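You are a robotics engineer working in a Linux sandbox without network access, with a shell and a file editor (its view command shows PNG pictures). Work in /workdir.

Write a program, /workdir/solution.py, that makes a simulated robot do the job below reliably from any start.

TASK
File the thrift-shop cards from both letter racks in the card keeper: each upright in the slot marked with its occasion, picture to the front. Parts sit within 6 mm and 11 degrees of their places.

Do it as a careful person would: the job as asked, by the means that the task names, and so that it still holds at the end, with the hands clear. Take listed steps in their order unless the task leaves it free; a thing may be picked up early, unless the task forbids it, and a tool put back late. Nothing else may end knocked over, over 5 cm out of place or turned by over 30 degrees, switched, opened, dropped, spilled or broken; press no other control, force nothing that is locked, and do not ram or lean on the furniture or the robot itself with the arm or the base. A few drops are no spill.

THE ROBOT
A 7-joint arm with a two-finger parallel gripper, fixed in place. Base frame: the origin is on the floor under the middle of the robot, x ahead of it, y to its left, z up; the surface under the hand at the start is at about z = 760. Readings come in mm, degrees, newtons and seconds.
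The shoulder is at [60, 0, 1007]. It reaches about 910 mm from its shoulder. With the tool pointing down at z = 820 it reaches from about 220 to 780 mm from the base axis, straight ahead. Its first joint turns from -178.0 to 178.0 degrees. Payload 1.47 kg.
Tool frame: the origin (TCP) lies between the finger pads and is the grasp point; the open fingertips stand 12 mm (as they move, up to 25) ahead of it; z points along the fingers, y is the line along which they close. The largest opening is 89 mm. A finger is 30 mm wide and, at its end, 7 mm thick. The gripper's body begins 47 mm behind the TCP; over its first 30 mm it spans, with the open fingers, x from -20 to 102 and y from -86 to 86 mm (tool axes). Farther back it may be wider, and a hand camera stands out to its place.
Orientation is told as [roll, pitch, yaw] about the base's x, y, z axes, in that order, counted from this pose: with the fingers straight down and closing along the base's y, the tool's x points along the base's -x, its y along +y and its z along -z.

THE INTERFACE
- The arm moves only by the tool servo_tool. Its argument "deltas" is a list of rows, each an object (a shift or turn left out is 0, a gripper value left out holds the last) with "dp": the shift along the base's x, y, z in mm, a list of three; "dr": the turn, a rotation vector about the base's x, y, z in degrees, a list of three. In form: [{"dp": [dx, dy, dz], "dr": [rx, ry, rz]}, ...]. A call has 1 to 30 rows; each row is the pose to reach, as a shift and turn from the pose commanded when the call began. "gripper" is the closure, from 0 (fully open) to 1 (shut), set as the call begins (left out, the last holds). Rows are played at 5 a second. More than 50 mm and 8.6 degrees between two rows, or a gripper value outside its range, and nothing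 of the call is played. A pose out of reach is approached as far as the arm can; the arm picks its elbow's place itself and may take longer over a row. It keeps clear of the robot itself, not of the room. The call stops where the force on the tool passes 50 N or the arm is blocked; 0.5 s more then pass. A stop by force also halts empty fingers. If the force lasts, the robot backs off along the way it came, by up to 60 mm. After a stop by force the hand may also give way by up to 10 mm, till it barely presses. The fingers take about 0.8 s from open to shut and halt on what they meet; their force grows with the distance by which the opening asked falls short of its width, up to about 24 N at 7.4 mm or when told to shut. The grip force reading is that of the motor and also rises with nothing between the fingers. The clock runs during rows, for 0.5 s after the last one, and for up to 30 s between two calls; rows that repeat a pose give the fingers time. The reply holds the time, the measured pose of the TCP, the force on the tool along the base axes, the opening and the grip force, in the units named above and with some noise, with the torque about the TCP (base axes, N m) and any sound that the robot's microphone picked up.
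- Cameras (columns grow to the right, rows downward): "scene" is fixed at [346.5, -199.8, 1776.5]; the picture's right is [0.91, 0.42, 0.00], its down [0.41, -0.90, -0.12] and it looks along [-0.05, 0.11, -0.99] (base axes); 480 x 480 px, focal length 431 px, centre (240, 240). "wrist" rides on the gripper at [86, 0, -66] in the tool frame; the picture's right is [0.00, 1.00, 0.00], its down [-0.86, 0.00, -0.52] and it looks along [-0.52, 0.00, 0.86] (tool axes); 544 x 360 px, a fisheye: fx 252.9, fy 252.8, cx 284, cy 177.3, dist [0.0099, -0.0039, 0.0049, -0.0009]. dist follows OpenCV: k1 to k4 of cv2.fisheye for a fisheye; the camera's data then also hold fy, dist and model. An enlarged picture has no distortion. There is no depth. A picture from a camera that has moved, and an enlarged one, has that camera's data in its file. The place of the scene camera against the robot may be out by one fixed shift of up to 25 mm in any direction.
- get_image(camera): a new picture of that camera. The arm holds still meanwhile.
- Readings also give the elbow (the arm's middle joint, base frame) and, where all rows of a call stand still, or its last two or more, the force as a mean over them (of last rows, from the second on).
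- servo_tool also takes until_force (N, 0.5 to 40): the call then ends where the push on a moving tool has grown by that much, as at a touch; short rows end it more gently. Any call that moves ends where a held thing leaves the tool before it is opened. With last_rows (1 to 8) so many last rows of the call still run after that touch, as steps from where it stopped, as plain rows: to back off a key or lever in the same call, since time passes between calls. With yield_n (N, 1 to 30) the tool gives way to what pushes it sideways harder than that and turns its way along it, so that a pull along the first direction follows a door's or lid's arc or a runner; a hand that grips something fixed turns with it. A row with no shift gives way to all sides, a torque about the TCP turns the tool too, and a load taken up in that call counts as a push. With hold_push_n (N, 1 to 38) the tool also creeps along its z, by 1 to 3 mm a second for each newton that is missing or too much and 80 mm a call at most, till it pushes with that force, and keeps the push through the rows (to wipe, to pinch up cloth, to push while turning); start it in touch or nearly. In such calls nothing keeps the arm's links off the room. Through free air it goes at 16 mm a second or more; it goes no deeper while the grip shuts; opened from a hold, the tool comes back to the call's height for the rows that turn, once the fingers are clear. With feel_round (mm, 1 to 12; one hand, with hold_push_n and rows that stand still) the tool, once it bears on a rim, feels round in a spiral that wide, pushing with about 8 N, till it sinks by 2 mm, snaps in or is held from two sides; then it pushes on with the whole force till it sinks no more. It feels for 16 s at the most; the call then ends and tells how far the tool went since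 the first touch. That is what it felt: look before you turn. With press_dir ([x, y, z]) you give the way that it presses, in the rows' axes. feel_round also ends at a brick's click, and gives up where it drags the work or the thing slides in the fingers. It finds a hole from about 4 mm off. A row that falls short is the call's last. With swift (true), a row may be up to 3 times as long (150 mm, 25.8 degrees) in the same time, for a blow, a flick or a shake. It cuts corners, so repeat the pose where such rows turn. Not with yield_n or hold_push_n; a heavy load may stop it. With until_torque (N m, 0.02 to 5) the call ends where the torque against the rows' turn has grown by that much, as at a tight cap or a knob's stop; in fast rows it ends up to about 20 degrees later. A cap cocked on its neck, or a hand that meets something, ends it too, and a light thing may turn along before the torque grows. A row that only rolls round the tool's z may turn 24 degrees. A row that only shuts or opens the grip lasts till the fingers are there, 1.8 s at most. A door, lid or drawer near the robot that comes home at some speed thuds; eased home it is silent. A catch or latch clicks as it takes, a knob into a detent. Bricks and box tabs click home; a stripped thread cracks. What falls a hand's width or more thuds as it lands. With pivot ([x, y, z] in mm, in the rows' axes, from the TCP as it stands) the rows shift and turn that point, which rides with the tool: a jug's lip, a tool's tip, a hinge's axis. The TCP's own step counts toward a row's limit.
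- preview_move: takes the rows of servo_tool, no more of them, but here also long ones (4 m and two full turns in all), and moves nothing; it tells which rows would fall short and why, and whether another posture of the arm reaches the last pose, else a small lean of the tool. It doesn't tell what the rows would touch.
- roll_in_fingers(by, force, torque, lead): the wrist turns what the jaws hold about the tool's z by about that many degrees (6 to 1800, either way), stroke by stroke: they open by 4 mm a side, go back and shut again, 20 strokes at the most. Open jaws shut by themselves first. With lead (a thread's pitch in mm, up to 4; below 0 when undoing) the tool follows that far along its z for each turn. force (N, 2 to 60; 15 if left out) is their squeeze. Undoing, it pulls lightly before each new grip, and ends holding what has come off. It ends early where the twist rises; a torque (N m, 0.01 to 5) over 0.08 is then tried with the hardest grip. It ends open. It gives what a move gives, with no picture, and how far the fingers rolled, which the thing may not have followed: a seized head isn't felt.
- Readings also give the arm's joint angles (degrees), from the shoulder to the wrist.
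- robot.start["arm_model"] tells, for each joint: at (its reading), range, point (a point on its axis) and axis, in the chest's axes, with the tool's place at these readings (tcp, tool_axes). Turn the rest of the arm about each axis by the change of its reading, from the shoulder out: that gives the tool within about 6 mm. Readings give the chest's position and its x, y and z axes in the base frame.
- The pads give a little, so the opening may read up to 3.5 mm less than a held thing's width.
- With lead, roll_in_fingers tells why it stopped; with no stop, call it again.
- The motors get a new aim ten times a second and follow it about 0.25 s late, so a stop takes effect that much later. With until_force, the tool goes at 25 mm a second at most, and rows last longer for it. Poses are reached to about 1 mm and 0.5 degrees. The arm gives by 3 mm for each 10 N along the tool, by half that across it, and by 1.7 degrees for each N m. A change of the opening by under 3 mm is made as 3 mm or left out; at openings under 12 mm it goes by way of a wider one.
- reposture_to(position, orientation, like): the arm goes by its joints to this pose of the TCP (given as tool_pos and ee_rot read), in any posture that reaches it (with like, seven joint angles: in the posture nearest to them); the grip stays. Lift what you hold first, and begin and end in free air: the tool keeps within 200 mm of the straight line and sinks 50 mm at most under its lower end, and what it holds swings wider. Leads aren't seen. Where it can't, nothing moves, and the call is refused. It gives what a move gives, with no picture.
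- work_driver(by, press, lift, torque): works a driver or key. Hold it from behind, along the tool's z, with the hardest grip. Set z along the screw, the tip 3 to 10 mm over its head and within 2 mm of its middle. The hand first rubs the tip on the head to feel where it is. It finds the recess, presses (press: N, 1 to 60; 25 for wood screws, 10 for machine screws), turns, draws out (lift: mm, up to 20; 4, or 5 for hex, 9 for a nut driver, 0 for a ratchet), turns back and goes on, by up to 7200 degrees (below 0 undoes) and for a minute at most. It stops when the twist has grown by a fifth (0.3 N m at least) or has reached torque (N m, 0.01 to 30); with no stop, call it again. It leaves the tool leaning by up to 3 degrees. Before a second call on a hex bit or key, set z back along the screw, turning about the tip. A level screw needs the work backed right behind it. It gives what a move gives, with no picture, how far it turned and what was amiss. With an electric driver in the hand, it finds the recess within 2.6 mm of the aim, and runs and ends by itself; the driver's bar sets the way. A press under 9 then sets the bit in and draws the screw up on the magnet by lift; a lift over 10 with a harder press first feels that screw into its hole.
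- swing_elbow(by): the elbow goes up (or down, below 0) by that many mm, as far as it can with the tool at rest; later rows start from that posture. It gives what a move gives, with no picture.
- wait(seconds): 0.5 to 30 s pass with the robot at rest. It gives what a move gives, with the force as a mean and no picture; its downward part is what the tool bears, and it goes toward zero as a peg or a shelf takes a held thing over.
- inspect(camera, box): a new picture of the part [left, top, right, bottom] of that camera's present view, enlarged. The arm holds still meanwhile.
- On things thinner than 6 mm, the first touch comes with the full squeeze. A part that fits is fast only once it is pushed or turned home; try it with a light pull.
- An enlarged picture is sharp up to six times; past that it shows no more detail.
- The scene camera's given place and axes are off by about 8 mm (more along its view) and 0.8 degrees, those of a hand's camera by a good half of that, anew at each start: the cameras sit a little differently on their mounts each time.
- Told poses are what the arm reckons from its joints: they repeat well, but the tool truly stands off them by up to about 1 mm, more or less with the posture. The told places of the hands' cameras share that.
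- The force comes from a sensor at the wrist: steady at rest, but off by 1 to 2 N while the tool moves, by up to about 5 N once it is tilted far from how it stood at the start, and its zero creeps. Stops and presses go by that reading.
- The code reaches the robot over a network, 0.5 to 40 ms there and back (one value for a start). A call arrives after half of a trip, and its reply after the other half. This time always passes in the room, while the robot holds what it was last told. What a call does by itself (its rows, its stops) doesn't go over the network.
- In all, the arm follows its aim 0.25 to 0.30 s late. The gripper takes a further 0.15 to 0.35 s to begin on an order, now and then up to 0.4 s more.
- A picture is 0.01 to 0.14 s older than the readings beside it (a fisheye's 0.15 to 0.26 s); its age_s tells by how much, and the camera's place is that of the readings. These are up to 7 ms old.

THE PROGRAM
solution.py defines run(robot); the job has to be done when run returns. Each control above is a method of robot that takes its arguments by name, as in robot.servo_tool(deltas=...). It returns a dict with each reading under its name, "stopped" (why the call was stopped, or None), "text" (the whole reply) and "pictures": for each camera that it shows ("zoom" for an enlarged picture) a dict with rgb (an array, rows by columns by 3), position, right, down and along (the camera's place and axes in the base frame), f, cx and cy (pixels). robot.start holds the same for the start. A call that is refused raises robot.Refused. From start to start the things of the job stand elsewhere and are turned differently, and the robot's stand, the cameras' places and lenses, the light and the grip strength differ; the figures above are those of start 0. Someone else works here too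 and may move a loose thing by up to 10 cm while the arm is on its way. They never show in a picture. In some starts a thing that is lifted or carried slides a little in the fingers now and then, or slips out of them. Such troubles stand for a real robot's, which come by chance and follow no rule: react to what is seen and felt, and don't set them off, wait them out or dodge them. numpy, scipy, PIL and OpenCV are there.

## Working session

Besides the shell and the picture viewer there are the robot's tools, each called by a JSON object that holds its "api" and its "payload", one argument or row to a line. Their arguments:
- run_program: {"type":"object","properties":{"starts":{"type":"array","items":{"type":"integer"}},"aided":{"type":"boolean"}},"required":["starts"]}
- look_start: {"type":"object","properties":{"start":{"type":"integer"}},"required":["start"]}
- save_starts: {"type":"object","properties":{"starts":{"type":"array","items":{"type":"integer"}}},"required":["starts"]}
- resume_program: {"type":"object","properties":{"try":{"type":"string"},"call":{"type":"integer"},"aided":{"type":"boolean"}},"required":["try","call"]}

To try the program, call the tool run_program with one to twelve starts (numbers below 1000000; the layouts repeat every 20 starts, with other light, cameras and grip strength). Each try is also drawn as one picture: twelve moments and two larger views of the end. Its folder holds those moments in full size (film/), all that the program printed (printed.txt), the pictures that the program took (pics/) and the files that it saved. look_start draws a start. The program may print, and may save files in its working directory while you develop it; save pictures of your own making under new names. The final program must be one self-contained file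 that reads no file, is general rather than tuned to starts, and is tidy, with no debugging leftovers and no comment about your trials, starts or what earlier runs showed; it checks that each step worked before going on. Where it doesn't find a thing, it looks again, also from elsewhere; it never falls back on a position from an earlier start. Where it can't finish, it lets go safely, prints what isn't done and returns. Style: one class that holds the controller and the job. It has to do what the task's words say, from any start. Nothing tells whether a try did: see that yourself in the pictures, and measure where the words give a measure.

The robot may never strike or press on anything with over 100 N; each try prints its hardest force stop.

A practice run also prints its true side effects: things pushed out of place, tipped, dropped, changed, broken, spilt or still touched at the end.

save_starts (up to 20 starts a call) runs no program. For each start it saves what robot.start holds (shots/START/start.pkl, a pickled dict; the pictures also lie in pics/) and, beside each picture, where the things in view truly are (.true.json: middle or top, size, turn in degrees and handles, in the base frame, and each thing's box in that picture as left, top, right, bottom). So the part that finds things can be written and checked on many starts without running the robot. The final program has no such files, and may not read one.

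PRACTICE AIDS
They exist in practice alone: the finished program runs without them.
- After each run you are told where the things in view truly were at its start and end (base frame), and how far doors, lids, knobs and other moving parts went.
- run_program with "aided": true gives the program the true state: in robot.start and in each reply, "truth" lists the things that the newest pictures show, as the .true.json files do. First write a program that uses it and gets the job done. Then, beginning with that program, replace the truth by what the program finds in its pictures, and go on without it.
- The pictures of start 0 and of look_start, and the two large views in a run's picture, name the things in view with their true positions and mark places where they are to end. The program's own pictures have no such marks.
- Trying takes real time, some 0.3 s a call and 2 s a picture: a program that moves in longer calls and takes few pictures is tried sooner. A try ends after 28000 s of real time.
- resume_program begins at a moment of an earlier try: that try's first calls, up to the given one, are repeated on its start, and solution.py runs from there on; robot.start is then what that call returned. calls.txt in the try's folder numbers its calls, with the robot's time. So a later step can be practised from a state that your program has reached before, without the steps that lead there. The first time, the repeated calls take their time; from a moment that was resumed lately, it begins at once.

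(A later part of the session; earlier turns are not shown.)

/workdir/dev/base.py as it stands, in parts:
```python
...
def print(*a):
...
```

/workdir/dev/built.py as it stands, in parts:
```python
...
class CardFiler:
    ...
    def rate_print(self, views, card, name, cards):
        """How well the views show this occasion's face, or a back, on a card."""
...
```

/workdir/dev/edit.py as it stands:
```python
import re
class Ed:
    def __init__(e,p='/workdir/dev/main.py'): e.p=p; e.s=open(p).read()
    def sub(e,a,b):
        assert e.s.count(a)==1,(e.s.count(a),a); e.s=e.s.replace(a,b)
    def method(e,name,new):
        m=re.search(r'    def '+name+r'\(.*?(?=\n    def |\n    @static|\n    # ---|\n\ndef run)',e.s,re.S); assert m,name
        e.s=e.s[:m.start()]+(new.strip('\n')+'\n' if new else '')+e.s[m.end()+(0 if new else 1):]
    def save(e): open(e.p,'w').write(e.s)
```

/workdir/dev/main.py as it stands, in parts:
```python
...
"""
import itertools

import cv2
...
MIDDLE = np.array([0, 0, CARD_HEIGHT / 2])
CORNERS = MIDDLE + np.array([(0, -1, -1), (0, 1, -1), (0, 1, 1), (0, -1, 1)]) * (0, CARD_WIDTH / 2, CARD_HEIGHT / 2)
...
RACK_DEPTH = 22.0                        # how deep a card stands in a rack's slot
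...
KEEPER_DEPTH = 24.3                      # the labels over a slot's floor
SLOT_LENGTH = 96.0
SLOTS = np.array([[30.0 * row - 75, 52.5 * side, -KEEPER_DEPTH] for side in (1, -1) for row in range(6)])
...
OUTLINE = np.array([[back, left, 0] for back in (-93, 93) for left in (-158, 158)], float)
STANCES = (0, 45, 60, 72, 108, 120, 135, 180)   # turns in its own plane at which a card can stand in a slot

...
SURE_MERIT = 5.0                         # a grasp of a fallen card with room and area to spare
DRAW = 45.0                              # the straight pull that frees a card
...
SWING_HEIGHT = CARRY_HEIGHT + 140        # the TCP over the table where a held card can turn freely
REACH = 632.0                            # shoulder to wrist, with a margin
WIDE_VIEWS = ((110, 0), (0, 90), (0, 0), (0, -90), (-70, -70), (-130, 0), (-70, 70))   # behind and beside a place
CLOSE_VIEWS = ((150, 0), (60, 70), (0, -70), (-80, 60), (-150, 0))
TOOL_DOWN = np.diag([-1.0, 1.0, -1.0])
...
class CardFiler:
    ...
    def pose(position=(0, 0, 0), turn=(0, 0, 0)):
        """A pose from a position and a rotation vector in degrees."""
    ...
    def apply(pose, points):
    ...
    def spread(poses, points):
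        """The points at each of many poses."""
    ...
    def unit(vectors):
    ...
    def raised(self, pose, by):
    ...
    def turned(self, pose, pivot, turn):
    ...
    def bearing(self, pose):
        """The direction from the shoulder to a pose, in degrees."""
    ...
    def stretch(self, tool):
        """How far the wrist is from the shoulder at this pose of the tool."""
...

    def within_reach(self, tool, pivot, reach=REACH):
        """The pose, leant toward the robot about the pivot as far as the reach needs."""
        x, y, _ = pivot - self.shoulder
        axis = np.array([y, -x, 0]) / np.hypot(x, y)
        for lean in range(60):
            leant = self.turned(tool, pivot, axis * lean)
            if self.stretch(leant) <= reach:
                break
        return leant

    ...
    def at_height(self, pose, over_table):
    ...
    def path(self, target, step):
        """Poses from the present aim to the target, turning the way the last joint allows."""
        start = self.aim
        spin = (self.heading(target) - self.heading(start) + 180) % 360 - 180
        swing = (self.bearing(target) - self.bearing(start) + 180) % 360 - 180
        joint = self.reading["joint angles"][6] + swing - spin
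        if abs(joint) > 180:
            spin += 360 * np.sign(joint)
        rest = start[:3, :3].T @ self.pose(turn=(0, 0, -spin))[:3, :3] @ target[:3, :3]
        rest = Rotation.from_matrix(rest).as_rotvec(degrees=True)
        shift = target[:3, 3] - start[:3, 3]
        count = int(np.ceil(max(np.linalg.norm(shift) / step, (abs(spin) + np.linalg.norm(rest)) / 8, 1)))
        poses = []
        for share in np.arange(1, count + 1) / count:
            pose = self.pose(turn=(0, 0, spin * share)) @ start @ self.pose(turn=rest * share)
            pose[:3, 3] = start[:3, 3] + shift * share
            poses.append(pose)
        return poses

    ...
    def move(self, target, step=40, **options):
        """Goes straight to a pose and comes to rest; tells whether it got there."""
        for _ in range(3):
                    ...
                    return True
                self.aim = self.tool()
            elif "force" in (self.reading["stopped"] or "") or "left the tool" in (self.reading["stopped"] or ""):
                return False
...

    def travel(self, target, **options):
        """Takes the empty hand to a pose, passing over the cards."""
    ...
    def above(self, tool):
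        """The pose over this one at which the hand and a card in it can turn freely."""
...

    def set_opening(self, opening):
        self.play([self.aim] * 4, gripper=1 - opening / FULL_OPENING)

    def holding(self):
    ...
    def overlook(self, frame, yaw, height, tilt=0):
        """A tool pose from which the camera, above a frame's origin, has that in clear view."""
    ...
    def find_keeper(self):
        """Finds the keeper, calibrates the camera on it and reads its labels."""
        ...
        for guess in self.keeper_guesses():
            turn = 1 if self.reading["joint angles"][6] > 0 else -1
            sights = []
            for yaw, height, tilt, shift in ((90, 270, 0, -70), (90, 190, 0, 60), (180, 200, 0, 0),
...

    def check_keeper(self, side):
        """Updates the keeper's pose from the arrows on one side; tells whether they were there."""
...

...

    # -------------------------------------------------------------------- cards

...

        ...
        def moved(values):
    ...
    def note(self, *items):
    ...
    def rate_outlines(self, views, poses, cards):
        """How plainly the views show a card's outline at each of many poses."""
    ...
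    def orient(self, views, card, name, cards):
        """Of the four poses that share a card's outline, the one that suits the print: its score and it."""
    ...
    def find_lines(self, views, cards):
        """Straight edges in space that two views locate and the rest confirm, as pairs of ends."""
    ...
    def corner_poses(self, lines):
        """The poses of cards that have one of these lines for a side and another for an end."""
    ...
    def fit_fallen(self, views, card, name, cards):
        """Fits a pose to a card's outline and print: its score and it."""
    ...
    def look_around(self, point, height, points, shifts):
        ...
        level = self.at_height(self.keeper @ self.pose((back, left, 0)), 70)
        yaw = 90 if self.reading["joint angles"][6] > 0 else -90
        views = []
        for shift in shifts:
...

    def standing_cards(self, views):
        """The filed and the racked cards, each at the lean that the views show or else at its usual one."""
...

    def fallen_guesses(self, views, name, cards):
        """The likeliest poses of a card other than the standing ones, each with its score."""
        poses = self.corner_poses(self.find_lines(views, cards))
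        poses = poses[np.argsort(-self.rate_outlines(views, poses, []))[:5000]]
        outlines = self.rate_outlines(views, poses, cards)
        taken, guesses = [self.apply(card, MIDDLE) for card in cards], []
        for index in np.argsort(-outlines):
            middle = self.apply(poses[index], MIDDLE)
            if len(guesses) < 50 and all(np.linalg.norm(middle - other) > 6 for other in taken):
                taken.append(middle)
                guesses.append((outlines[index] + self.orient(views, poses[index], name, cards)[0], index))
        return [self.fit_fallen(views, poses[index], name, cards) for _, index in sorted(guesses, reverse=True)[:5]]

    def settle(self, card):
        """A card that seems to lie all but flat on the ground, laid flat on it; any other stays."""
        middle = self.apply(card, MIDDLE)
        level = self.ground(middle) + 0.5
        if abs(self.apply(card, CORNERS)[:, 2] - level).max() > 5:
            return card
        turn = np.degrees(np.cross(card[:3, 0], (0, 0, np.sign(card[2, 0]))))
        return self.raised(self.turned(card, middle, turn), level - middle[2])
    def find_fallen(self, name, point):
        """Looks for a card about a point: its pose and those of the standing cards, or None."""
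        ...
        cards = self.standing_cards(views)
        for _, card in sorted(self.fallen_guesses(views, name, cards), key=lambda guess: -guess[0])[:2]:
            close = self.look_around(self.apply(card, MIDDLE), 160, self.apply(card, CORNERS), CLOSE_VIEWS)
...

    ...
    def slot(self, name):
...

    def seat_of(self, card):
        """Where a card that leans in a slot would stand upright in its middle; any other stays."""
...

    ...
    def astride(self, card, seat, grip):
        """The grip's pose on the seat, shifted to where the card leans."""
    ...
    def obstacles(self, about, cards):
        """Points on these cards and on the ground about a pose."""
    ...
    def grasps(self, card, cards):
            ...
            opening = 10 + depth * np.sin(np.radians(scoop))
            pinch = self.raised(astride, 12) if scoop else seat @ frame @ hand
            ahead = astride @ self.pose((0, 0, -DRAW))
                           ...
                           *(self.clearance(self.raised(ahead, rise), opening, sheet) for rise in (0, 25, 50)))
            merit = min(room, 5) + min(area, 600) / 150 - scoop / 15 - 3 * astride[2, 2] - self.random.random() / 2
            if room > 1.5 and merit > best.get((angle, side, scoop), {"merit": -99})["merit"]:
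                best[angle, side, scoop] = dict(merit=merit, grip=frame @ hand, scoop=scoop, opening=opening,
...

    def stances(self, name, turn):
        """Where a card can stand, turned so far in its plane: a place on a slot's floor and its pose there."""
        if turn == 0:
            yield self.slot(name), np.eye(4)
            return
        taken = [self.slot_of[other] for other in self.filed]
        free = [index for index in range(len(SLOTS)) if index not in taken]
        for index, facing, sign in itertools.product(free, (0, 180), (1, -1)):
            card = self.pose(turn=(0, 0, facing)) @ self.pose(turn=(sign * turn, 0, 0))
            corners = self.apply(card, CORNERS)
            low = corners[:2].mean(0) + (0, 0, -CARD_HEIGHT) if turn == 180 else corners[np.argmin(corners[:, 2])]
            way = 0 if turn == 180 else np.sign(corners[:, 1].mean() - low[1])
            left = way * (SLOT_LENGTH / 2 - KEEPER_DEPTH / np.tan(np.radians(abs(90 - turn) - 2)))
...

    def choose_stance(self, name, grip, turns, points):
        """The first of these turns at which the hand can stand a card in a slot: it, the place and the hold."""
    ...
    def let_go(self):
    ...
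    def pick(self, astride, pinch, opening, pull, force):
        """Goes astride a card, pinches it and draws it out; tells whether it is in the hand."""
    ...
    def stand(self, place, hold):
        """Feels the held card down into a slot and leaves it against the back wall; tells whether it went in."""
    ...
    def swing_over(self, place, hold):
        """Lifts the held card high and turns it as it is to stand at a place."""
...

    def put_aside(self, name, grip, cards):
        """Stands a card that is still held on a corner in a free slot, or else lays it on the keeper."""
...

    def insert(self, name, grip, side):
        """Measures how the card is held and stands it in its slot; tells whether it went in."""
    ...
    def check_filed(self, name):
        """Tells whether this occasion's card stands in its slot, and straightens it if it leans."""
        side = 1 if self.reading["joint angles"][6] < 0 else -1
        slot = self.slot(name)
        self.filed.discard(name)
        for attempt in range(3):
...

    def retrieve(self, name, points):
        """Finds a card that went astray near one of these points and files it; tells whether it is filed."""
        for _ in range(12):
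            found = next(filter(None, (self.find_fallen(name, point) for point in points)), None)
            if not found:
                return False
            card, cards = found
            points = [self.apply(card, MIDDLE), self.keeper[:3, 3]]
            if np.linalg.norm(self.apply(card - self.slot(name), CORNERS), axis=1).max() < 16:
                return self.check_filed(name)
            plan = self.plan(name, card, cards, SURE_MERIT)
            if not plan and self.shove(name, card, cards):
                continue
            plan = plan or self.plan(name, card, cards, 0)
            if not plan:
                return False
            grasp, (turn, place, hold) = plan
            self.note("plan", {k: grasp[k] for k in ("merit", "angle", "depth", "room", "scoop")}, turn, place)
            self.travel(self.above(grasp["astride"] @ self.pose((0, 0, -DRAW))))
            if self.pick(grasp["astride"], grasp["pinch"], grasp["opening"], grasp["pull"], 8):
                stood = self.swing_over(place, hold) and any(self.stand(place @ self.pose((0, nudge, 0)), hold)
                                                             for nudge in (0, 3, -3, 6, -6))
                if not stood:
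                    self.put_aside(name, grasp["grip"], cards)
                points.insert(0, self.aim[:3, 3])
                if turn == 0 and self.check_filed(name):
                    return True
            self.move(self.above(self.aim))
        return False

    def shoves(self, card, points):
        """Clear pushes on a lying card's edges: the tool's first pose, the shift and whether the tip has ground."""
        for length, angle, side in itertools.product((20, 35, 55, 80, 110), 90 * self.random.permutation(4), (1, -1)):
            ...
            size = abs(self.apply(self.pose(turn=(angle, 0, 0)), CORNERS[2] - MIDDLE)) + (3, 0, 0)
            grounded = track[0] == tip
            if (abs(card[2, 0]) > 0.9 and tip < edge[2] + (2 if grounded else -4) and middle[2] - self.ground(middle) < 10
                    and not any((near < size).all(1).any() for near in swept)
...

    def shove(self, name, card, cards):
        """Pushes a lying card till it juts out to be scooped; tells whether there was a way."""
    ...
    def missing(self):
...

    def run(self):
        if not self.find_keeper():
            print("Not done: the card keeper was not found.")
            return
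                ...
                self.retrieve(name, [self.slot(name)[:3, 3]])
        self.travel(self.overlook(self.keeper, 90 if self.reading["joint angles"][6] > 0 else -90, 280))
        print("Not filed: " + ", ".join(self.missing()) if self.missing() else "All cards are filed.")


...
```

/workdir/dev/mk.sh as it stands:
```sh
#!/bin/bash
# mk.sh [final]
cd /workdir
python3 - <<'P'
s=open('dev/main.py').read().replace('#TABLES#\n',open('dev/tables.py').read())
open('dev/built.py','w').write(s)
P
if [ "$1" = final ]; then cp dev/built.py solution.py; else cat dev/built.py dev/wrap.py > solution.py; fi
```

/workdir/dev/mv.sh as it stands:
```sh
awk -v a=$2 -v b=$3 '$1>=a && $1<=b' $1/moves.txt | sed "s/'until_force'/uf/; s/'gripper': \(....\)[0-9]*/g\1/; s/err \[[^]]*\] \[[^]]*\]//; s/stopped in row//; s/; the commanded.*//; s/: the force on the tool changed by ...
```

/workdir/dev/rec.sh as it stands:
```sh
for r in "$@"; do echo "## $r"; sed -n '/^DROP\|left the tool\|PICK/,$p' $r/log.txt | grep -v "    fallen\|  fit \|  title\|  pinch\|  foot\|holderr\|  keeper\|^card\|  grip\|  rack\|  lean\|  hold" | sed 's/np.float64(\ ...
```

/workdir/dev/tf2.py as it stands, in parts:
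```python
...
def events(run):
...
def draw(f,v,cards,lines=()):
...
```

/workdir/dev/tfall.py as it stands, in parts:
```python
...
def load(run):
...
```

```bash
cd /workdir && grep -h "blocked\|None$" runs/*/log.txt | grep STOP | sed 's/.*} //; s/stopped in row [0-9]*//; s/; the commanded.*//' | sort | uniq -c; grep -c "blocked" runs/*/log.txt | grep -v ":0"; grep -c "STOP.*None$" runs/*/log.txt | grep -v ":0"; bash dev/mv.sh runs/018_start52 565 620 250
```

```text
      1 : the arm was blocked (arm near the robot's body)
      3 : the arm was blocked (forearm on something outside)
     83 None
runs/007_start0/log.txt:1
runs/018_start52/log.txt:3
runs/010_start29/log.txt:9
runs/010_start35/log.txt:3
runs/012_start0/log.txt:3
runs/015_start47/log.txt:29
runs/018_start50/log.txt:36
runs/018_start52/log.txt:3
566.0 28 {uf: 8} [445.3, 568.1, 944.7] [-37.9, -5.3, 142.7]  [0.0, -0.4, -0.1] 0.8 [62.7, 23.4, -6.6, 106.8, 18.2, 12.2, 80.2] 482 None
567.8 6 {} [445.1, 567.7, 1084.2] [-37.9, -5.3, 142.7]  [-0.2, -0.4, 0.3] 0.8 [65.8, 15.1, -11.7, 95.2, 10.3, 32.0, 87.8] 524 None
569.9 8 {} [523.7, 388.0, 1083.3] [-12.5, -43.4, 143.7]  [-0.2, -0.1, 0.3] 0.0 [28.8, 30.6, -8.7, 66.0, 47.6, 96.0, 61.9] 599  8: the held thing left the tool
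571.7 4 {g0.85} [523.6, 388.1, 1083.3] [-12.5, -43.4, 143.7]  [-0.2, -0.2, 0.1] 12.7 [28.8, 30.6, -8.7, 66.0, 47.6, 96.0, 61.9] 598 None
573.8 8 {} [542.3, 361.7, 1115.2] [-12.5, -43.3, 143.7]  [0.0, -0.1, -0.1] 12.7 [24.3, 34.4, -8.5, 55.0, 48.2, 103.5, 64.4] 620 None
575.0 3 {} [541.7, 362.6, 1084.2] [-15.0, -42.5, 145.4]  [0.1, -0.2, 0.2] 12.7 [25.8, 30.9, -8.9, 65.2, 47.4, 97.0, 58.6] 600 None
577.3 9 {g0.0} [616.0, 434.3, 1089.2] [-18.1, 2.4, 134.6]  [0.2, -0.3, 0.7] 88.8 [48.5, 37.6, -20.1, 51.6, 13.6, 74.3, 77.7] 630 None
579.2 6 {g0.0} [480.3, 424.1, 1090.3] [-0.2, 0.2, 134.9]  [0.1, -0.2, -0.3] 88.8 [57.1, 28.4, -18.9, 59.6, 8.7, 93.0, 85.9] 617 None
580.8 5 {g0.0} [543.7, 360.9, 1090.7] [-0.3, 0.1, 134.9]  [0.1, -0.1, 0.2] 88.8 [48.5, 30.6, -20.0, 56.4, 10.0, 94.2, 77.0] 622 None
582.4 5 {g0.0} [606.8, 296.9, 1090.2] [-1.9, 0.7, 135.0]  [0.1, -0.4, 0.2] 88.8 [39.5, 34.2, -20.7, 51.2, 11.6, 94.1, 68.4] 629 None
583.9 4 {g0.0} [543.4, 261.8, 1089.2] [0.0, 0.1, 135.0]  [0.1, -0.3, -0.1] 88.8 [45.9, 16.1, -21.7, 77.7, 5.8, 87.2, 69.7] 578 None
585.5 5 {g0.0} [451.9, 268.6, 1090.0] [0.0, 0.1, 135.0]  [0.1, 0.1, 0.1] 88.8 [52.3, -0.6, -17.7, 97.4, -0.3, 83.2, 79.7] 518 None
587.1 5 {g0.0} [445.2, 361.0, 1089.9] [0.0, 0.1, 135.0]  [0.3, -0.4, 0.3] 88.8 [54.9, 10.6, -13.5, 84.1, 2.3, 85.6, 86.5] 559 None
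607.7 18 {} [667.6, 547.3, 1001.5] [-85.8, 2.2, 132.1]  [0.0, -0.3, 0.2] 88.8 [30.1, 57.0, 22.6, 80.1, 3.4, -41.3, 66.6] 676  14: the arm was blocked (forearm on something outside)
610.3 10 {} [686.9, 569.3, 1022.1] [-96.4, 1.5, 132.1]  [-0.1, -0.6, 0.0] 88.8 [17.4, 98.8, 102.4, 64.7, -14.4, -37.8, -5.1] 676  4: the arm was blocked (forearm on something outside)
612.2 9 {} [710.0, 579.4, 1043.0] [-105.6, 1.0, 131.4]  [0.2, -0.3, 0.1] 88.8 [35.4, 112.9, 150.6, 52.5, -39.8, -19.5, -28.1] 676  4: the arm was blocked (forearm on something outside)
614.2 9 {g0.0} [723.2, 592.9, 1018.4] [-88.9, 1.9, 132.0]  [0.3, -0.4, 0.0] 88.8 [37.8, 88.7, 108.9, 23.4, 10.4, -20.4, -30.4] 674 None
617.8 6 {g0.0} [738.9, 600.8, 998.2] [-72.4, 2.6, 132.8]  [-0.1, -0.4, 0.3] 88.8 [41.9, 82.8, -1.2, 18.6, 4.7, 6.3, 83.7] 674 None
618.7 4 {g0.0} [739.0, 600.9, 997.2] [-71.4, 2.3, 132.8]  [0.1, -0.2, 0.3] 88.8 [41.5, 80.3, 0.6, 22.6, 1.9, 5.6, 84.9] 674 None
```

```bash
cd /workdir && bash dev/rec.sh runs/018_start50 | head -30; grep -m3 -n "STOP.*None$" runs/018_start50/log.txt runs/010_start29/log.txt runs/012_start0/log.txt runs/015_start47/log.txt
```

```text
## runs/018_start50
DROP 5 get-well leg 0 2 3 time 252.2
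  FILED get-well False [ -81.47 -315.54] 100 [788.0, 811.0] bias None
find_fallen get-well 260.6 [ 623.34  271.29 1105.18]
  FALLEN get-well true [ -67.72 -262.33    6.52] 100 err [ 1.   -0.75 -0.46] 99.7
    shove [ 14.83 -13.42  -0.  ] [ True]
  STOP 317.1 [536.4, 258.3, 821.6] {'until_force': 1.5}  10
find_fallen get-well 324.0 [577.75 219.71 800.07]
  FALLEN get-well true [ -66.33 -286.37    6.52] 100 err [ 0.68 -0.99 -1.01] 99.7
    plan {'merit': 5.8, 'angle': 75, 'depth': 16, 'room': 4.5, 'scoop': 45} 45 [481.19 390.   768.18  45.08]
  STOP 384.9 [609.0, 124.3, 816.3] {'until_force': 3}  7
  PICK failed 388.4
find_fallen get-well 390.6 [596.32 204.01 799.85]
  STOP 392.4 [630.4, 126.7, 1084.5] {'gripper': 0.0} None
  STOP 393.2 [630.4, 127.8, 1084.5] {'gripper': 0.0} None
  STOP 393.9 [630.5, 127.9, 1084.8] {'gripper': 0.0} None
  STOP 395.7 [622.0, 136.9, 1084.7] {'gripper': 0.0} None
  STOP 396.6 [610.9, 152.3, 1083.7] {'gripper': 0.0} None
  FALLEN get-well true [ -66.33 -286.37    6.52] 100 err [ 0.69 -0.62 -1.19] 99.2
    plan {'merit': 6.4, 'angle': 75, 'depth': 16, 'room': 4.7, 'scoop': 45} 45 [544.74 453.73 768.18  45.08]
  STOP 459.8 [609.3, 124.6, 815.7] {'until_force': 3}  7
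  PICK failed 463.2
find_fallen get-well 466.5 [596.17 204.39 799.87]
  STOP 468.1 [631.5, 130.7, 1084.0] {'gripper': 0.0} None
  STOP 468.8 [630.1, 131.8, 1083.2] {'gripper': 0.0} None
  STOP 469.6 [629.5, 134.1, 1082.9] {'gripper': 0.0} None
  STOP 471.8 [617.1, 148.7, 1082.5] {'gripper': 0.0} None
  FALLEN get-well true [ -65.63 -285.66    6.52] 100 err [ 0.99 -0.47 -1.02] 99.5
    plan {'merit': 6.5, 'angle': 90, 'depth': 11, 'room': 4.9, 'scoop': 45} 60 [392.93 478.02 768.18  45.08]
  STOP 534.3 [619.0, 139.6, 816.6] {'until_force': 3}  8
runs/018_start50/log.txt:96:  STOP 392.4 [630.4, 126.7, 1084.5] {'gripper': 0.0} None
runs/018_start50/log.txt:97:  STOP 393.2 [630.4, 127.8, 1084.5] {'gripper': 0.0} None
runs/018_start50/log.txt:98:  STOP 393.9 [630.5, 127.9, 1084.8] {'gripper': 0.0} None
runs/010_start29/log.txt:345:  STOP 1059.7 [665.8, 347.2, 1070.6] {'gripper': 0.0} None
runs/010_start29/log.txt:346:  STOP 1060.4 [665.6, 348.0, 1070.4] {'gripper': 0.0} None
runs/010_start29/log.txt:347:  STOP 1061.2 [665.6, 349.0, 1070.3] {'gripper': 0.0} None
runs/012_start0/log.txt:1:  STOP 13.4 [399.4, -220.0, 1199.8] {} None
runs/012_start0/log.txt:2:  STOP 14.1 [399.4, -220.0, 1200.2] {} None
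runs/012_start0/log.txt:3:  STOP 14.9 [399.4, -220.0, 1200.2] {} None
runs/015_start47/log.txt:25:  STOP 146.7 [444.6, 462.7, 1083.3] {'gripper': 0.0} None
runs/015_start47/log.txt:26:  STOP 147.6 [443.9, 461.7, 1082.4] {'gripper': 0.0} None
runs/015_start47/log.txt:27:  STOP 148.3 [444.4, 460.8, 1082.6] {'gripper': 0.0} None
```

```bash
cd /workdir && bash dev/mv.sh runs/018_start50 386 400 250; echo; bash dev/mv.sh runs/012_start0 10 17 250; echo;  bash dev/mv.sh runs/010_start29 1056 1066 250
```

```text
386.3 4 {g0.76} [609.0, 123.8, 816.0] [-46.9, 9.7, -147.0]  [0.5, -0.1, -0.3] 21.1 [4.7, 45.9, -11.1, 82.9, 48.4, 84.7, -61.7] 554 None
388.4 8 {} [623.1, 93.6, 846.2] [-46.9, 9.7, -147.1]  [0.2, -0.1, -0.3] 21.1 [1.4, 46.6, -11.6, 76.6, 46.7, 90.5, -59.9] 572 None
390.6 8 {} [622.7, 93.9, 1083.8] [-43.5, 17.8, -146.1]  [0.5, -0.1, -0.1] 21.1 [-2.6, 31.3, -9.2, 64.3, 46.7, 105.3, -48.1] 600 None
392.4 22 {g0.0} [630.4, 126.7, 1084.5] [-33.6, 14.2, -126.5]  [0.0, 0.0, -0.4] 88.4 [-0.8, 54.3, -4.6, 20.6, 38.7, 122.9, -45.5] 631 None
393.2 19 {g0.0} [630.4, 127.8, 1084.5] [-33.6, 14.2, -126.5]  [0.0, 0.1, -0.2] 88.4 [-0.7, 54.2, -4.5, 20.8, 38.6, 122.7, -45.4] 631 None
393.9 19 {g0.0} [630.5, 127.9, 1084.8] [-33.2, 14.4, -125.9]  [0.3, 0.0, -0.5] 88.4 [-0.4, 53.5, -4.9, 21.9, 38.4, 122.3, -46.5] 631 None
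395.7 17 {g0.0} [622.0, 136.9, 1084.7] [-30.8, 13.6, -120.4]  [-0.5, -0.7, 0.2] 88.4 [-3.0, 52.3, 16.6, 23.9, 18.4, 120.6, -46.7] 571 None
396.6 16 {g0.0} [610.9, 152.3, 1083.7] [-27.2, 12.1, -112.0]  [0.0, 0.1, -0.9] 88.4 [-0.9, 52.7, 24.8, 22.3, 7.4, 122.3, -50.4] 571 None

11.6 4 {g0.43} [400.1, -220.0, 1199.8] [-90.1, -0.1, 0.0]  [0.0, 0.4, 0.2] 49.9 [-84.8, -70.9, 56.6, 143.5, -34.2, 35.1, 175.6] 316 None
13.4 54 {} [399.4, -220.0, 1199.8] [-86.6, -9.0, 36.7]  [-0.4, 0.2, -0.1] 49.9 [-76.4, -64.8, 30.0, 162.3, -40.2, -16.0, 164.8] 316 None
14.1 48 {} [399.4, -220.0, 1200.2] [-86.7, -9.0, 36.7]  [-0.4, 0.4, 0.2] 49.9 [-76.5, -64.7, 30.0, 162.3, -40.2, -16.0, 164.8] 316 None
14.9 48 {} [399.4, -220.0, 1200.2] [-86.7, -9.0, 36.7]  [-0.4, 0.4, 0.1] 49.9 [-76.5, -64.8, 30.0, 162.3, -40.2, -16.0, 164.8] 316 None
17.0 4 {g1.0} [399.4, -220.0, 1200.2] [-86.7, -9.0, 36.7]  [-0.4, 0.3, 0.1] 0.0 [-76.5, -64.8, 30.0, 162.3, -40.2, -16.0, 164.8] 216 None

1059.7 27 {g0.0} [665.8, 347.2, 1070.6] [-14.6, -9.3, 100.5]  [-1.1, 1.0, -0.6] 88.8 [175.2, -58.4, -93.7, 53.7, -64.7, 88.4, 132.1] 629 None
1060.4 5 {g0.0} [665.6, 348.0, 1070.4] [-14.6, -9.3, 100.0]  [-0.9, 1.1, -0.7] 88.8 [175.3, -58.3, -93.9, 53.8, -64.6, 88.3, 132.7] 629 None
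1061.2 5 {g0.0} [665.6, 349.0, 1070.3] [-14.6, -9.3, 100.0]  [-1.0, 0.9, -0.5] 88.8 [175.7, -58.3, -94.0, 53.4, -64.7, 88.4, 132.6] 629 None
1062.0 5 {g0.0} [660.3, 349.6, 1071.4] [-14.4, -8.8, 99.0]  [-1.3, 1.0, -0.2] 88.8 [175.4, -57.7, -94.1, 54.5, -64.6, 88.7, 134.3] 629 None
1062.8 8 {g0.0} [655.7, 350.2, 1071.7] [-13.9, -9.0, 98.4]  [-1.3, 0.8, -0.4] 88.8 [174.7, -57.4, -93.7, 55.6, -64.1, 88.8, 135.5] 629 None
1063.5 7 {g0.0} [652.1, 351.3, 1071.3] [-13.3, -8.7, 97.8]  [-1.2, 0.9, -0.6] 88.8 [175.3, -57.3, -94.0, 55.3, -63.8, 89.6, 136.1] 629 None
1064.7 6 {g0.0} [597.6, 362.2, 1074.3] [-8.5, -5.5, 94.4]  [-1.2, 0.4, -0.1] 88.8 [175.0, -53.9, -93.3, 60.4, -60.1, 95.1, 144.2] 604 None
1065.6 9 {g0.0} [584.0, 363.9, 1074.8] [-6.9, -4.7, 93.2]  [-1.0, 0.6, -0.3] 88.8 [175.4, -53.2, -93.3, 60.9, -58.9, 96.8, 146.2] 604 None
```

```bash
cd /workdir && python3 - <<'E'
import re,glob,numpy as np
for run in sorted(glob.glob('runs/01[0-8]*/moves.txt')):
    J=np.array([eval(m[1]) for m in re.finditer(r'(\[[^\[\]]*\]) \d+ (?:None|stopped)',open(run).read())])
    if len(J): print(run[5:-10],J.min(0).round(),J.max(0).round())
import pickle
print(pickle.load(open('shots/0/start.pkl','rb'))['arm_model']['range'])
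E
```

```text
010_start21 [ -29.  -29.  -29.   75.  -18.   47. -145.] [ 35.  19.  28. 148.  11.  87. 131.]
010_start24 [ -37.  -27.  -28.   71.  -12.   47. -128.] [ 39.  22.  20. 145.  19.  88. 141.]
010_start25 [  -5.  -46.  -66.   86.  -29.   47. -140.] [ 84.  17.  13. 158.  14.  95. 135.]
010_start27 [  37.  -46.  -47.   50.  -30.   48. -141.] [103.  36.  22. 136.  18.  98. 140.]
010_start29 [ -22.  -60. -136.   47.  -65.   47. -160.] [176.  51.  28. 146.  47. 106. 148.]
010_start31 [ -14.  -24.  -21.   49.  -19.   48. -141.] [ 82.  46.  36. 135.   6.  93. 154.]
010_start32 [  25.   -3.  -58.   41.    0.   54. -135.] [117.  56.   0. 112.  46. 102. 114.]
010_start33 [  34.  -17.  -39.   61.  -18.   47. -130.] [ 98.  30.   3. 136.  16.  92. 131.]
010_start35 [ -23.  -72. -101.   48.  -64.   47. -154.] [175.  51.  37. 158.  32. 116. 163.]
010_start37 [ -13.   -6.  -30.   48.  -15.   50. -132.] [ 86.  49.  30. 125.  12.  93. 129.]
010_start38 [  50.  -39.  -61.   48.  -34.   48. -144.] [117.  40.   7. 136.  22.  96. 133.]
010_start39 [  26.  -29.  -40.   48.   -3.   52. -120.] [112.  48.   5. 132.  23.  94. 140.]
011_start40 [ -44.  -37.   -6.   51.   -9.   48. -130.] [-10.  34.  46. 147.  23.  96. 156.]
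011_start41 [-101.  -51.   16.   85.   -4.   47. -122.] [-15.   7.  92. 142.  44.  99. 128.]
011_start42 [  36.  -44.  -82.   50.  -28.   53. -138.] [113.  52. -26. 118.  42.  97.  87.]
011_start43 [ -41.  -36.  -21.   84.  -10.   47. -131.] [  4.  13.  20. 142.  19.  88. 150.]
011_start44 [  -4.  -36.  -41.   89.  -19.   47. -143.] [ 37.   8.  17. 144.   4.  88. 124.]
011_start45 [ -24.  -44.  -28.   86.  -12.   48. -140.] [ 41.  11.  38. 158.  19.  91. 123.]
011_start46 [ -31.  -27.  -21.   55.   -8.   47. -127.] [  1.  31.  36. 148.  19.  95. 150.]
011_start47 [  21.  -34.  -30.   49.  -18.   48. -144.] [ 73.  35.  15. 136.   9.  92. 117.]
011_start48 [  11.  -33.  -76.   82.  -25.   47. -142.] [ 65.  22.  -5. 149.  20.  93. 154.]
011_start49 [   3.  -38.  -54.   84.  -27.   47. -124.] [ 62.  11.   6. 146.   7.  86. 123.]
011_start50 [ -15.  -69.  -34.   50.  -33.   52. -143.] [ 83.  42.  32. 136.   4. 106. 134.]
011_start51 [  34.  -21.  -39.   61.  -17.   48. -130.] [ 98.  31.  12. 136.  16.  92. 155.]
012_start0 [-85. -71.   6. 102. -40. -16. 156.] [-30. -15.  57. 162.   2.  93. 176.]
013_start0 [-39. -32.  -7.  88. -77.  75.  58.] [-24.  -9.  34. 139.  -1. 101. 111.]
014_start41 [-163.  -97.   12.   26.  -24.   66. -141.] [  4.  73. 149. 148.  80. 129. 122.]
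014_start42 [  34.  -44.  -83.   48.  -28.   53. -138.] [121.  52. -23. 120.  46.  98. 112.]
014_start43 [ -92.  -50.  -42.   57.  -64.  -22. -156.] [ 34.  30.  82. 171.  19. 101. 150.]
014_start44 [ -29.  -52.  -45.   49.  -23.   47. -146.] [ 37.  52.  27. 153.  26.  92. 140.]
014_start45 [ -33.  -55.  -44.   86.  -12.   47. -141.] [ 41.  13.  52. 157.  27.  92. 123.]
014_start49 [  10.  -43.  -59.   71.  -30.   47. -125.] [ 62.  22.  18. 148.   9. 107. 140.]
015_start41 [-163.  -97.   -1.   46.  -34.   57. -141.] [ -6.  38. 129. 155.  80. 132. 139.]
015_start43 [ -56.  -68.  -88.   80.  -31.   44. -128.] [ 76.  19.  43. 161.  70. 102. 150.]
015_start44 [   1.  -50. -108.   71.  -22.   20. -143.] [ 81.  23.  26. 160.  27.  92. 140.]
015_start46 [ -56.  -41.  -30.   52.  -58.   48. -144.] [  1.  45.  52. 149.  38. 108. 150.]
015_start47 [  44.  -34.  -45.   15.  -36.   44. -166.] [ 84.  62.   6. 132.  23. 120. 135.]
015_start50 [  33.  -16.  -55.   27.   -9.   48. -143.] [116.  48. -18. 121.  31. 109. 116.]
018_start41 [-100.  -53.  -13.   46.  -18.   47. -141.] [ 20.  63.  92. 152.  50. 112. 130.]
018_start47 [  30.  -59. -101.   49. -140.   14. -144.] [141.  62.  14. 166.  49. 105. 135.]
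018_start50 [ -83. -100. -118.   18.  -77.   41. -167.] [176.  70.  96. 120.  48. 123. 116.]
018_start52 [  16.  -17.  -37.   19.  -40.  -41. -130.] [ 83. 113. 151. 120.  48. 104. 118.]
018_start53 [  29.  -30.  -34.   58.  -19.   24. -129.] [ 94.  31.  12. 147.  14.  93. 130.]
018_start54 [-119.  -84. -144.   52. -149.    5. -147.] [126.  85.  96. 164.  45. 114. 135.]
[[-175.0, 175.0], [-116.0, 118.0], [-175.0, 175.0], [-3.0, 181.0], [-175.0, 175.0], [-95.0, 178.0], [-175.0, 175.0]]
```

```bash
cd /workdir && cp dev/main.py dev/main_v2.py && cat > dev/e19.py <<'E'
import sys; sys.path.insert(0,'dev')
from edit import Ed
e=Ed()
e.sub("STANCES = (0, 45, 60, 72, 108, 120, 135, 180)   # turns in its own plane at which a card can stand in a slot",
      "STANCES = (0, 25, 45, 60, 72, 108, 120, 135, 155, 180)   # turns in its plane at which a card stands in a slot")
e.sub("REACH = 632.0                            # shoulder to wrist, with a margin\n",
      "REACH = 632.0                            # shoulder to wrist, with a margin\nMOST_LEAN = 25                           # degrees that the tool may lean to gain reach\n")
e.method('within_reach','''
    def pulled_in(self, tool, reach):
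        """The pose, shifted toward the robot as far as the reach needs."""
        inward = self.pose(self.unit((self.shoulder - tool[:3, 3]) * (1, 1, 0)))
        for _ in range(500):
            if self.stretch(tool) <= reach:
                break
            tool = inward @ tool
        return tool

    def within_reach(self, tool, pivot, reach=REACH):
        """The pose, leant toward the robot about the pivot as far as the reach needs."""
        x, y, _ = pivot - self.shoulder
        axis = np.array([y, -x, 0]) / np.hypot(x, y)
        for lean in range(MOST_LEAN + 1):
            leant = self.turned(tool, pivot, axis * lean)
            if self.stretch(leant) <= reach:
                break
        return self.pulled_in(leant, reach)
''')
e.sub("""        poses = []
        for share in np.arange(1, count + 1) / count:""","""        reach, poses = max(REACH, self.stretch(start), self.stretch(target)) + 2, []
        for share in np.arange(1, count + 1) / count:""")
e.sub("            poses.append(pose)\n        return poses","            poses.append(self.pulled_in(pose, reach))\n        return poses")
e.sub("""elif "force" in (self.reading["stopped"] or "") or "left the tool" in (self.reading["stopped"] or ""):""",
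      """elif any(cause in (self.reading["stopped"] or "") for cause in ("force", "left the tool", "outside")):""")
e.sub('''    def set_opening(self, opening):''','''    def camera_side(self):
        """The side of the cards on which the camera comes with the least turn of the wrist."""
        return 1 if self.reading["joint angles"][6] < 0 else -1

    def untwist(self, target):
        """Takes the raised, empty hand to a high pose by the joints if the arm has become twisted."""
        if max(map(abs, self.reading["joint angles"][2:5:2])) < 45:
            return
        angles = Rotation.from_matrix(target[:3, :3] @ TOOL_DOWN).as_euler("xyz", degrees=True)
        plain = [self.bearing(target), 10, 0, 85, 0, 85, -90 * self.camera_side()]
        with contextlib.suppress(self.robot.Refused):
            self.reading = self.robot.reposture_to(position=target[:3, 3].tolist(), orientation=angles.tolist(),
                                                   like=[float(angle) for angle in plain])
            self.aim = target

    def set_opening(self, opening):''')
e.sub("import itertools\n","import contextlib\nimport itertools\n")
e.sub('''            turn = 1 if self.reading["joint angles"][6] > 0 else -1\n''','''            turn = -self.camera_side()\n''')
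e.sub('''        yaw = 90 if self.reading["joint angles"][6] > 0 else -90\n''','''        yaw = -90 * self.camera_side()\n''')
e.sub('''        side = 1 if self.reading["joint angles"][6] < 0 else -1\n        slot = self.slot(name)\n''','''        side, slot = self.camera_side(), self.slot(name)\n''')
e.sub('''    # -------------------------------------------------------------------- cards''','''    def return_to_keeper(self):
        """Takes the empty hand back over the keeper and looks whether that has moved."""
        self.move(self.above(self.aim))
        for side in (self.camera_side(), -self.camera_side()):
            home = self.overlook(self.keeper @ self.pose((0, side * 50, 0)), -90 * side, 270)
            self.untwist(home)
            self.travel(home, gripper=0.0)
            if self.check_keeper(side):
                return

    # -------------------------------------------------------------------- cards''')
e.method('standing_cards','''
    def leaning(self, seat, leans):
        """A seat tipped back by each of these angles about the middle of its slot's depth."""
        return np.array([self.turned(seat, self.apply(seat, (0, 0, RACK_DEPTH / 2)), seat[:3, 1] * lean)
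                         for lean in leans])

    def resting(self, turn, spare=0):
        """A card in a slot's axes, so turned in its plane that it rests on a corner and on the slot's end."""
        card = self.pose(turn=(turn, 0, 0))
        corners = self.apply(card, CORNERS)
        low = np.argmin(corners[:, 2])
        way = np.sign(corners[:, 1].mean() - corners[low, 1])
        _, across, up = max(corners[[low - 1, low - 3]] - corners[low], key=lambda edge: way * edge[1])
        return self.pose((0, way * (SLOT_LENGTH / 2 - spare) - KEEPER_DEPTH * across / up, 0) - corners[low]) @ card

    def standing_cards(self, views):
        """The filed and the racked cards, each at the lean that the views show or else at its usual one."""
        cards, leans = [], np.arange(-7, 7.1, 0.5)
        for seats, usual in (([self.slot(name) for name in self.filed], 1), (sum(self.racked.values(), []), 6)):
            for seat in seats:
                poses = self.leaning(seat, leans)
                cards.append(poses[np.argmax(self.rate_outlines(views, poses, []) - abs(leans - usual) / 200)])
        return cards
''')
e.method('fallen_guesses','''
    def fallen_guesses(self, views, name, cards):
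        """The likeliest poses of a card other than the standing ones, each with its score."""
        rests = np.array([self.resting(sign * turn) for sign in (1, -1) for turn in np.arange(17, 76, 1.5)])
        poses = np.concatenate([self.corner_poses(self.find_lines(views, cards))]
                               + [seat @ rests for index in self.free_slots()
                                  for seat in self.leaning(self.keeper @ self.pose(SLOTS[index]), range(-6, 7, 2))])
        for card in cards:
            corners = self.spread(np.linalg.inv(card) @ poses, CORNERS) - MIDDLE
            poses = poses[(abs(corners[..., 0]).max(1) > 4) | (np.linalg.norm(corners.mean(1), axis=1) > 50)]
        poses = poses[np.argsort(-self.rate_outlines(views, poses, []))[:5000]]
        outlines = self.rate_outlines(views, poses, cards)
        taken, guesses = [], []
        for index in np.argsort(-outlines):
            middle = self.apply(poses[index], MIDDLE)
            if len(guesses) < 50 and all(np.linalg.norm(middle - other) > 6 for other in taken):
                taken.append(middle)
                guesses.append((outlines[index] + self.orient(views, poses[index], name, cards)[0], index))
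        return [self.fit_fallen(views, poses[index], name, cards) for _, index in sorted(guesses, reverse=True)[:5]]
''')
e.sub("key=lambda guess: -guess[0])[:2]:","key=lambda guess: -guess[0])[:3]:")
e.sub('''    def seat_of(self, card):''','''    def free_slots(self):
        return sorted(set(range(len(SLOTS))) - {self.slot_of[name] for name in self.filed})

    def seat_of(self, card):''')
e.sub("""            merit = min(room, 5) + min(area, 600) / 150 - scoop / 15 - 3 * astride[2, 2] - self.random.random() / 2
""","""            merit = (min(room, 5) + min(area, 600) / 150 - 3 * astride[2, 2] - scoop / 15
                     - 3 * (scoop > 0 and depth < 20) - self.random.random() / 2)
""")
e.sub("pinch = self.raised(astride, 12) if scoop else seat @ frame @ hand","pinch = self.raised(astride, min(depth / 2, 12)) if scoop else seat @ frame @ hand")
e.method('stances','''
    def stances(self, name, turn):
        """Where a card can stand, turned so far in its plane: a slot and its pose there."""
        if turn == 0:
            yield self.slot(name), np.eye(4)
            return
        for index, facing, sign in itertools.product(self.free_slots(), (0, 180), (1, -1)):
            card = self.turned(np.eye(4), MIDDLE, (180, 0, 0)) if turn == 180 else self.resting(sign * turn, 2)
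            card = self.pose(turn=(0, 0, facing)) @ card
            if self.apply(card, MIDDLE)[1] * SLOTS[index, 1] > -1 or (index + 6) % 12 in self.free_slots():
                yield self.keeper @ self.pose(SLOTS[index]), card
''')
e.method('retrieve','''
    def retrieve(self, name, points):
        """Finds a card that went astray near one of these points and files it; tells whether it is filed."""
        for _ in range(12):
            self.return_to_keeper()
            found = next(filter(None, (self.find_fallen(name, point) for point in points)), None)
            if not found:
                return False
            card, cards = found
            points = [self.apply(card, MIDDLE), self.keeper[:3, 3]]
            if np.linalg.norm(self.apply(card - self.slot(name), CORNERS), axis=1).max() < 16:
                return self.check_filed(name)
            plan = self.plan(name, card, cards, SURE_MERIT)
            if not plan and self.shove(name, card, cards):
                continue
            plan = plan or self.plan(name, card, cards, 0)
            if not plan:
                return False
            grasp, (turn, place, hold) = plan
            self.note("plan", {k: grasp[k] for k in ("merit", "angle", "depth", "room", "scoop")}, turn, place)
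            self.travel(self.above(grasp["astride"] @ self.pose((0, 0, -DRAW))))
            if self.pick(grasp["astride"], grasp["pinch"], grasp["opening"], grasp["pull"], 8):
                nudges = ((0, 0, 0), (0, 3, 0), (0, -3, 0), (2, 0, 0), (-2, 0, 0), (0, 6, 0), (0, -6, 0))
                if not (self.swing_over(place, hold) and any(self.stand(place @ self.pose(by), hold) for by in nudges)):
                    self.put_aside(name, grasp["grip"], cards)
                points.insert(0, self.aim[:3, 3])
                if turn == 0:
                    self.return_to_keeper()
                    if self.check_filed(name):
                        return True
        return False
''')
e.sub("grounded = track[0] == tip\n","grounded = track[0] == tip and abs(card[2, 0]) > 0.999\n")
e.sub("(2 if grounded else -4)","(2 if grounded else -3)")
e.sub("""        self.travel(self.overlook(self.keeper, 90 if self.reading["joint angles"][6] > 0 else -90, 280))
        print("Not filed: " + ", ".join(self.missing()) if self.missing() else "All cards are filed.")
""","""        self.return_to_keeper()

    def run(self):
        try:
            self.file_all()
        except self.robot.Refused as refusal:
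            print("Stopped, as the robot refused a call:", refusal)
            self.aim = self.tool()
            with contextlib.suppress(self.robot.Refused):
                self.lay_down()
                self.move(self.raised(self.aim, DRAW))
        print("Not filed: " + ", ".join(self.missing()) if self.missing() else "All cards are filed.")
""")
e.sub("""    def run(self):
        if not self.find_keeper():
            print("Not done: the card keeper was not found.")""","""    def file_all(self):
        if not self.find_keeper():
            print("The card keeper was not found.")""")
e.method('put_aside','''
    def lay_down(self):
        """Lowers a card that is still held till it touches, and lets go."""
        if self.holding():
            self.move(self.at_height(self.aim, 0), 5, until_force=2.5)
        self.let_go()

    def put_aside(self, name, grip, cards):
        """Stands a card that is still held on a corner in a free slot, or else lays it down."""
        stance = self.holding() and self.choose_stance(name, grip, STANCES[1:], self.obstacles(self.keeper, cards))
        if not (stance and self.swing_over(*stance[1:]) and self.stand(*stance[1:])):
            self.lay_down()
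''')
e.save()
E
python3 dev/e19.py && bash dev/mk.sh && python3 dev/t47.py | grep -v "^   " ; cat > dev/t48.py <<'E'
import sys; sys.path.insert(0,'dev')
from tf2 import *
for run in sys.argv[1:]:
  for k,(f,st,wide,close,t) in enumerate(events(run)):
    if t is None or k>5: continue
    name=st['name']; t0=time.time()
    cards=f.standing_cards(wide); f.notes=[]; G=f.fallen_guesses(wide,name,cards)
    print(run[5:],k,name,round(time.time()-t0),t['tilt'],[(round(float(n[2]),2),round(float(n[3]),2),round(float(np.linalg.norm(n[1]-t['centre'])))) for n in sorted(f.notes,key=lambda n:-n[2]-n[3])],flush=True)
E
timeout 500 python3 dev/t48.py runs/018_start41 runs/018_start54
```

```text
4 [-42.49  36.17  12.92] [-0.99  0.09  0.05  0.   -0.51  0.86  0.1   0.86  0.51]
(-45, 0)
5 [-12.28  25.01  16.74] [-0.99  0.1   0.04 -0.   -0.39  0.92  0.11  0.91  0.39]
(-60, 25)
6 [ 48.21 -26.5   15.18] [ 1.    0.08  0.04  0.    0.39 -0.92 -0.08  0.92  0.39]
(-75, 25)
018_start41 0 new home 17 90 [(0.43, 0.84, 1), (0.38, 0.06, 152), (0.28, 0.1, 194), (0.33, 0.04, 128), (0.3, 0.02, 166)]
018_start41 1 new home 13 109 [(0.33, 0.39, 2), (0.26, 0.26, 132), (0.38, 0.02, 64), (0.31, 0.07, 89), (0.32, 0.01, 82)]
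018_start41 2 new home 15 109 [(0.22, 0.37, 326), (0.35, 0.12, 286), (0.26, 0.17, 307), (0.27, 0.15, 296), (0.29, 0.09, 313)]
018_start54 0 wedding 11 27 [(0.44, 0.8, 1), (0.24, 0.41, 95), (0.29, 0.27, 127), (0.29, 0.26, 110), (0.19, 0.0, 149)]
018_start54 1 wedding 12 98 [(0.5, 0.8, 1), (0.5, 0.8, 1), (0.5, 0.8, 1), (0.49, 0.79, 1), (0.16, 0.27, 361)]
018_start54 2 wedding 17 98 [(0.54, 0.8, 1), (0.53, 0.78, 1), (0.51, 0.79, 3), (0.51, 0.78, 2), (0.4, -0.01, 110)]
018_start54 3 wedding 15 98 [(0.54, 0.81, 2), (0.54, 0.81, 1), (0.54, 0.8, 1), (0.54, 0.8, 1), (0.38, 0.29, 114)]
018_start54 4 wedding 12 89 [(0.48, 0.69, 1), (0.48, 0.68, 1), (0.34, 0.25, 148), (0.35, 0.18, 145), (0.29, 0.18, 142)]
018_start54 5 wedding 13 106 [(0.33, 0.25, 106), (0.31, 0.26, 108), (0.26, 0.26, 163), (0.27, 0.18, 131), (0.32, 0.1, 2)]
```

```bash
cd /workdir && cat > dev/t49.py <<'E'
import sys; sys.path.insert(0,'dev')
from tf2 import *
run,K=sys.argv[1],int(sys.argv[2])
for k,(f,st,wide,close,t) in enumerate(events(run)):
    if k!=K: continue
    name=st['name']; cards=f.standing_cards(wide); G=sorted(f.fallen_guesses(wide,name,cards),key=lambda g:-g[0])
    true=min(G,key=lambda g:np.linalg.norm(f.apply(g[1],MIDDLE)-t['centre']))[1]
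    ims=[cv2.resize(draw(f,v,[true]+[g[1] for g in G[:2]]),(600,500)) for v in wide[:6]]
    cv2.imwrite('pics/m.png',np.vstack([np.hstack(ims[:3]),np.hstack(ims[3:])]))
    for v in wide: print(f.unit(f.apply(np.linalg.inv(true),v['pose'][:3,3])-MIDDLE)[0],f.rate_print([v],true,name,cards))
    print(true)
E
python3 dev/t49.py runs/018_start54 5
```

```text
0.31634495823672254 -0.019066408460913287
0.033453389864876136 -0.05142386519670252
0.04251323861432127 -0.04945309048721612
0.05170013960215411 -0.0651277628761634
-0.14587249731923543 0.1478730960319931
-0.2806845228330672 0.23909280375417544
-0.1273213959472819 0.08691797088427534
[[   1.     -0.06   -0.    494.09]
 [  -0.02   -0.29   -0.96 -122.7 ]
 [   0.06    0.95   -0.3   845.68]
 [   0.      0.      0.      1.  ]]
```

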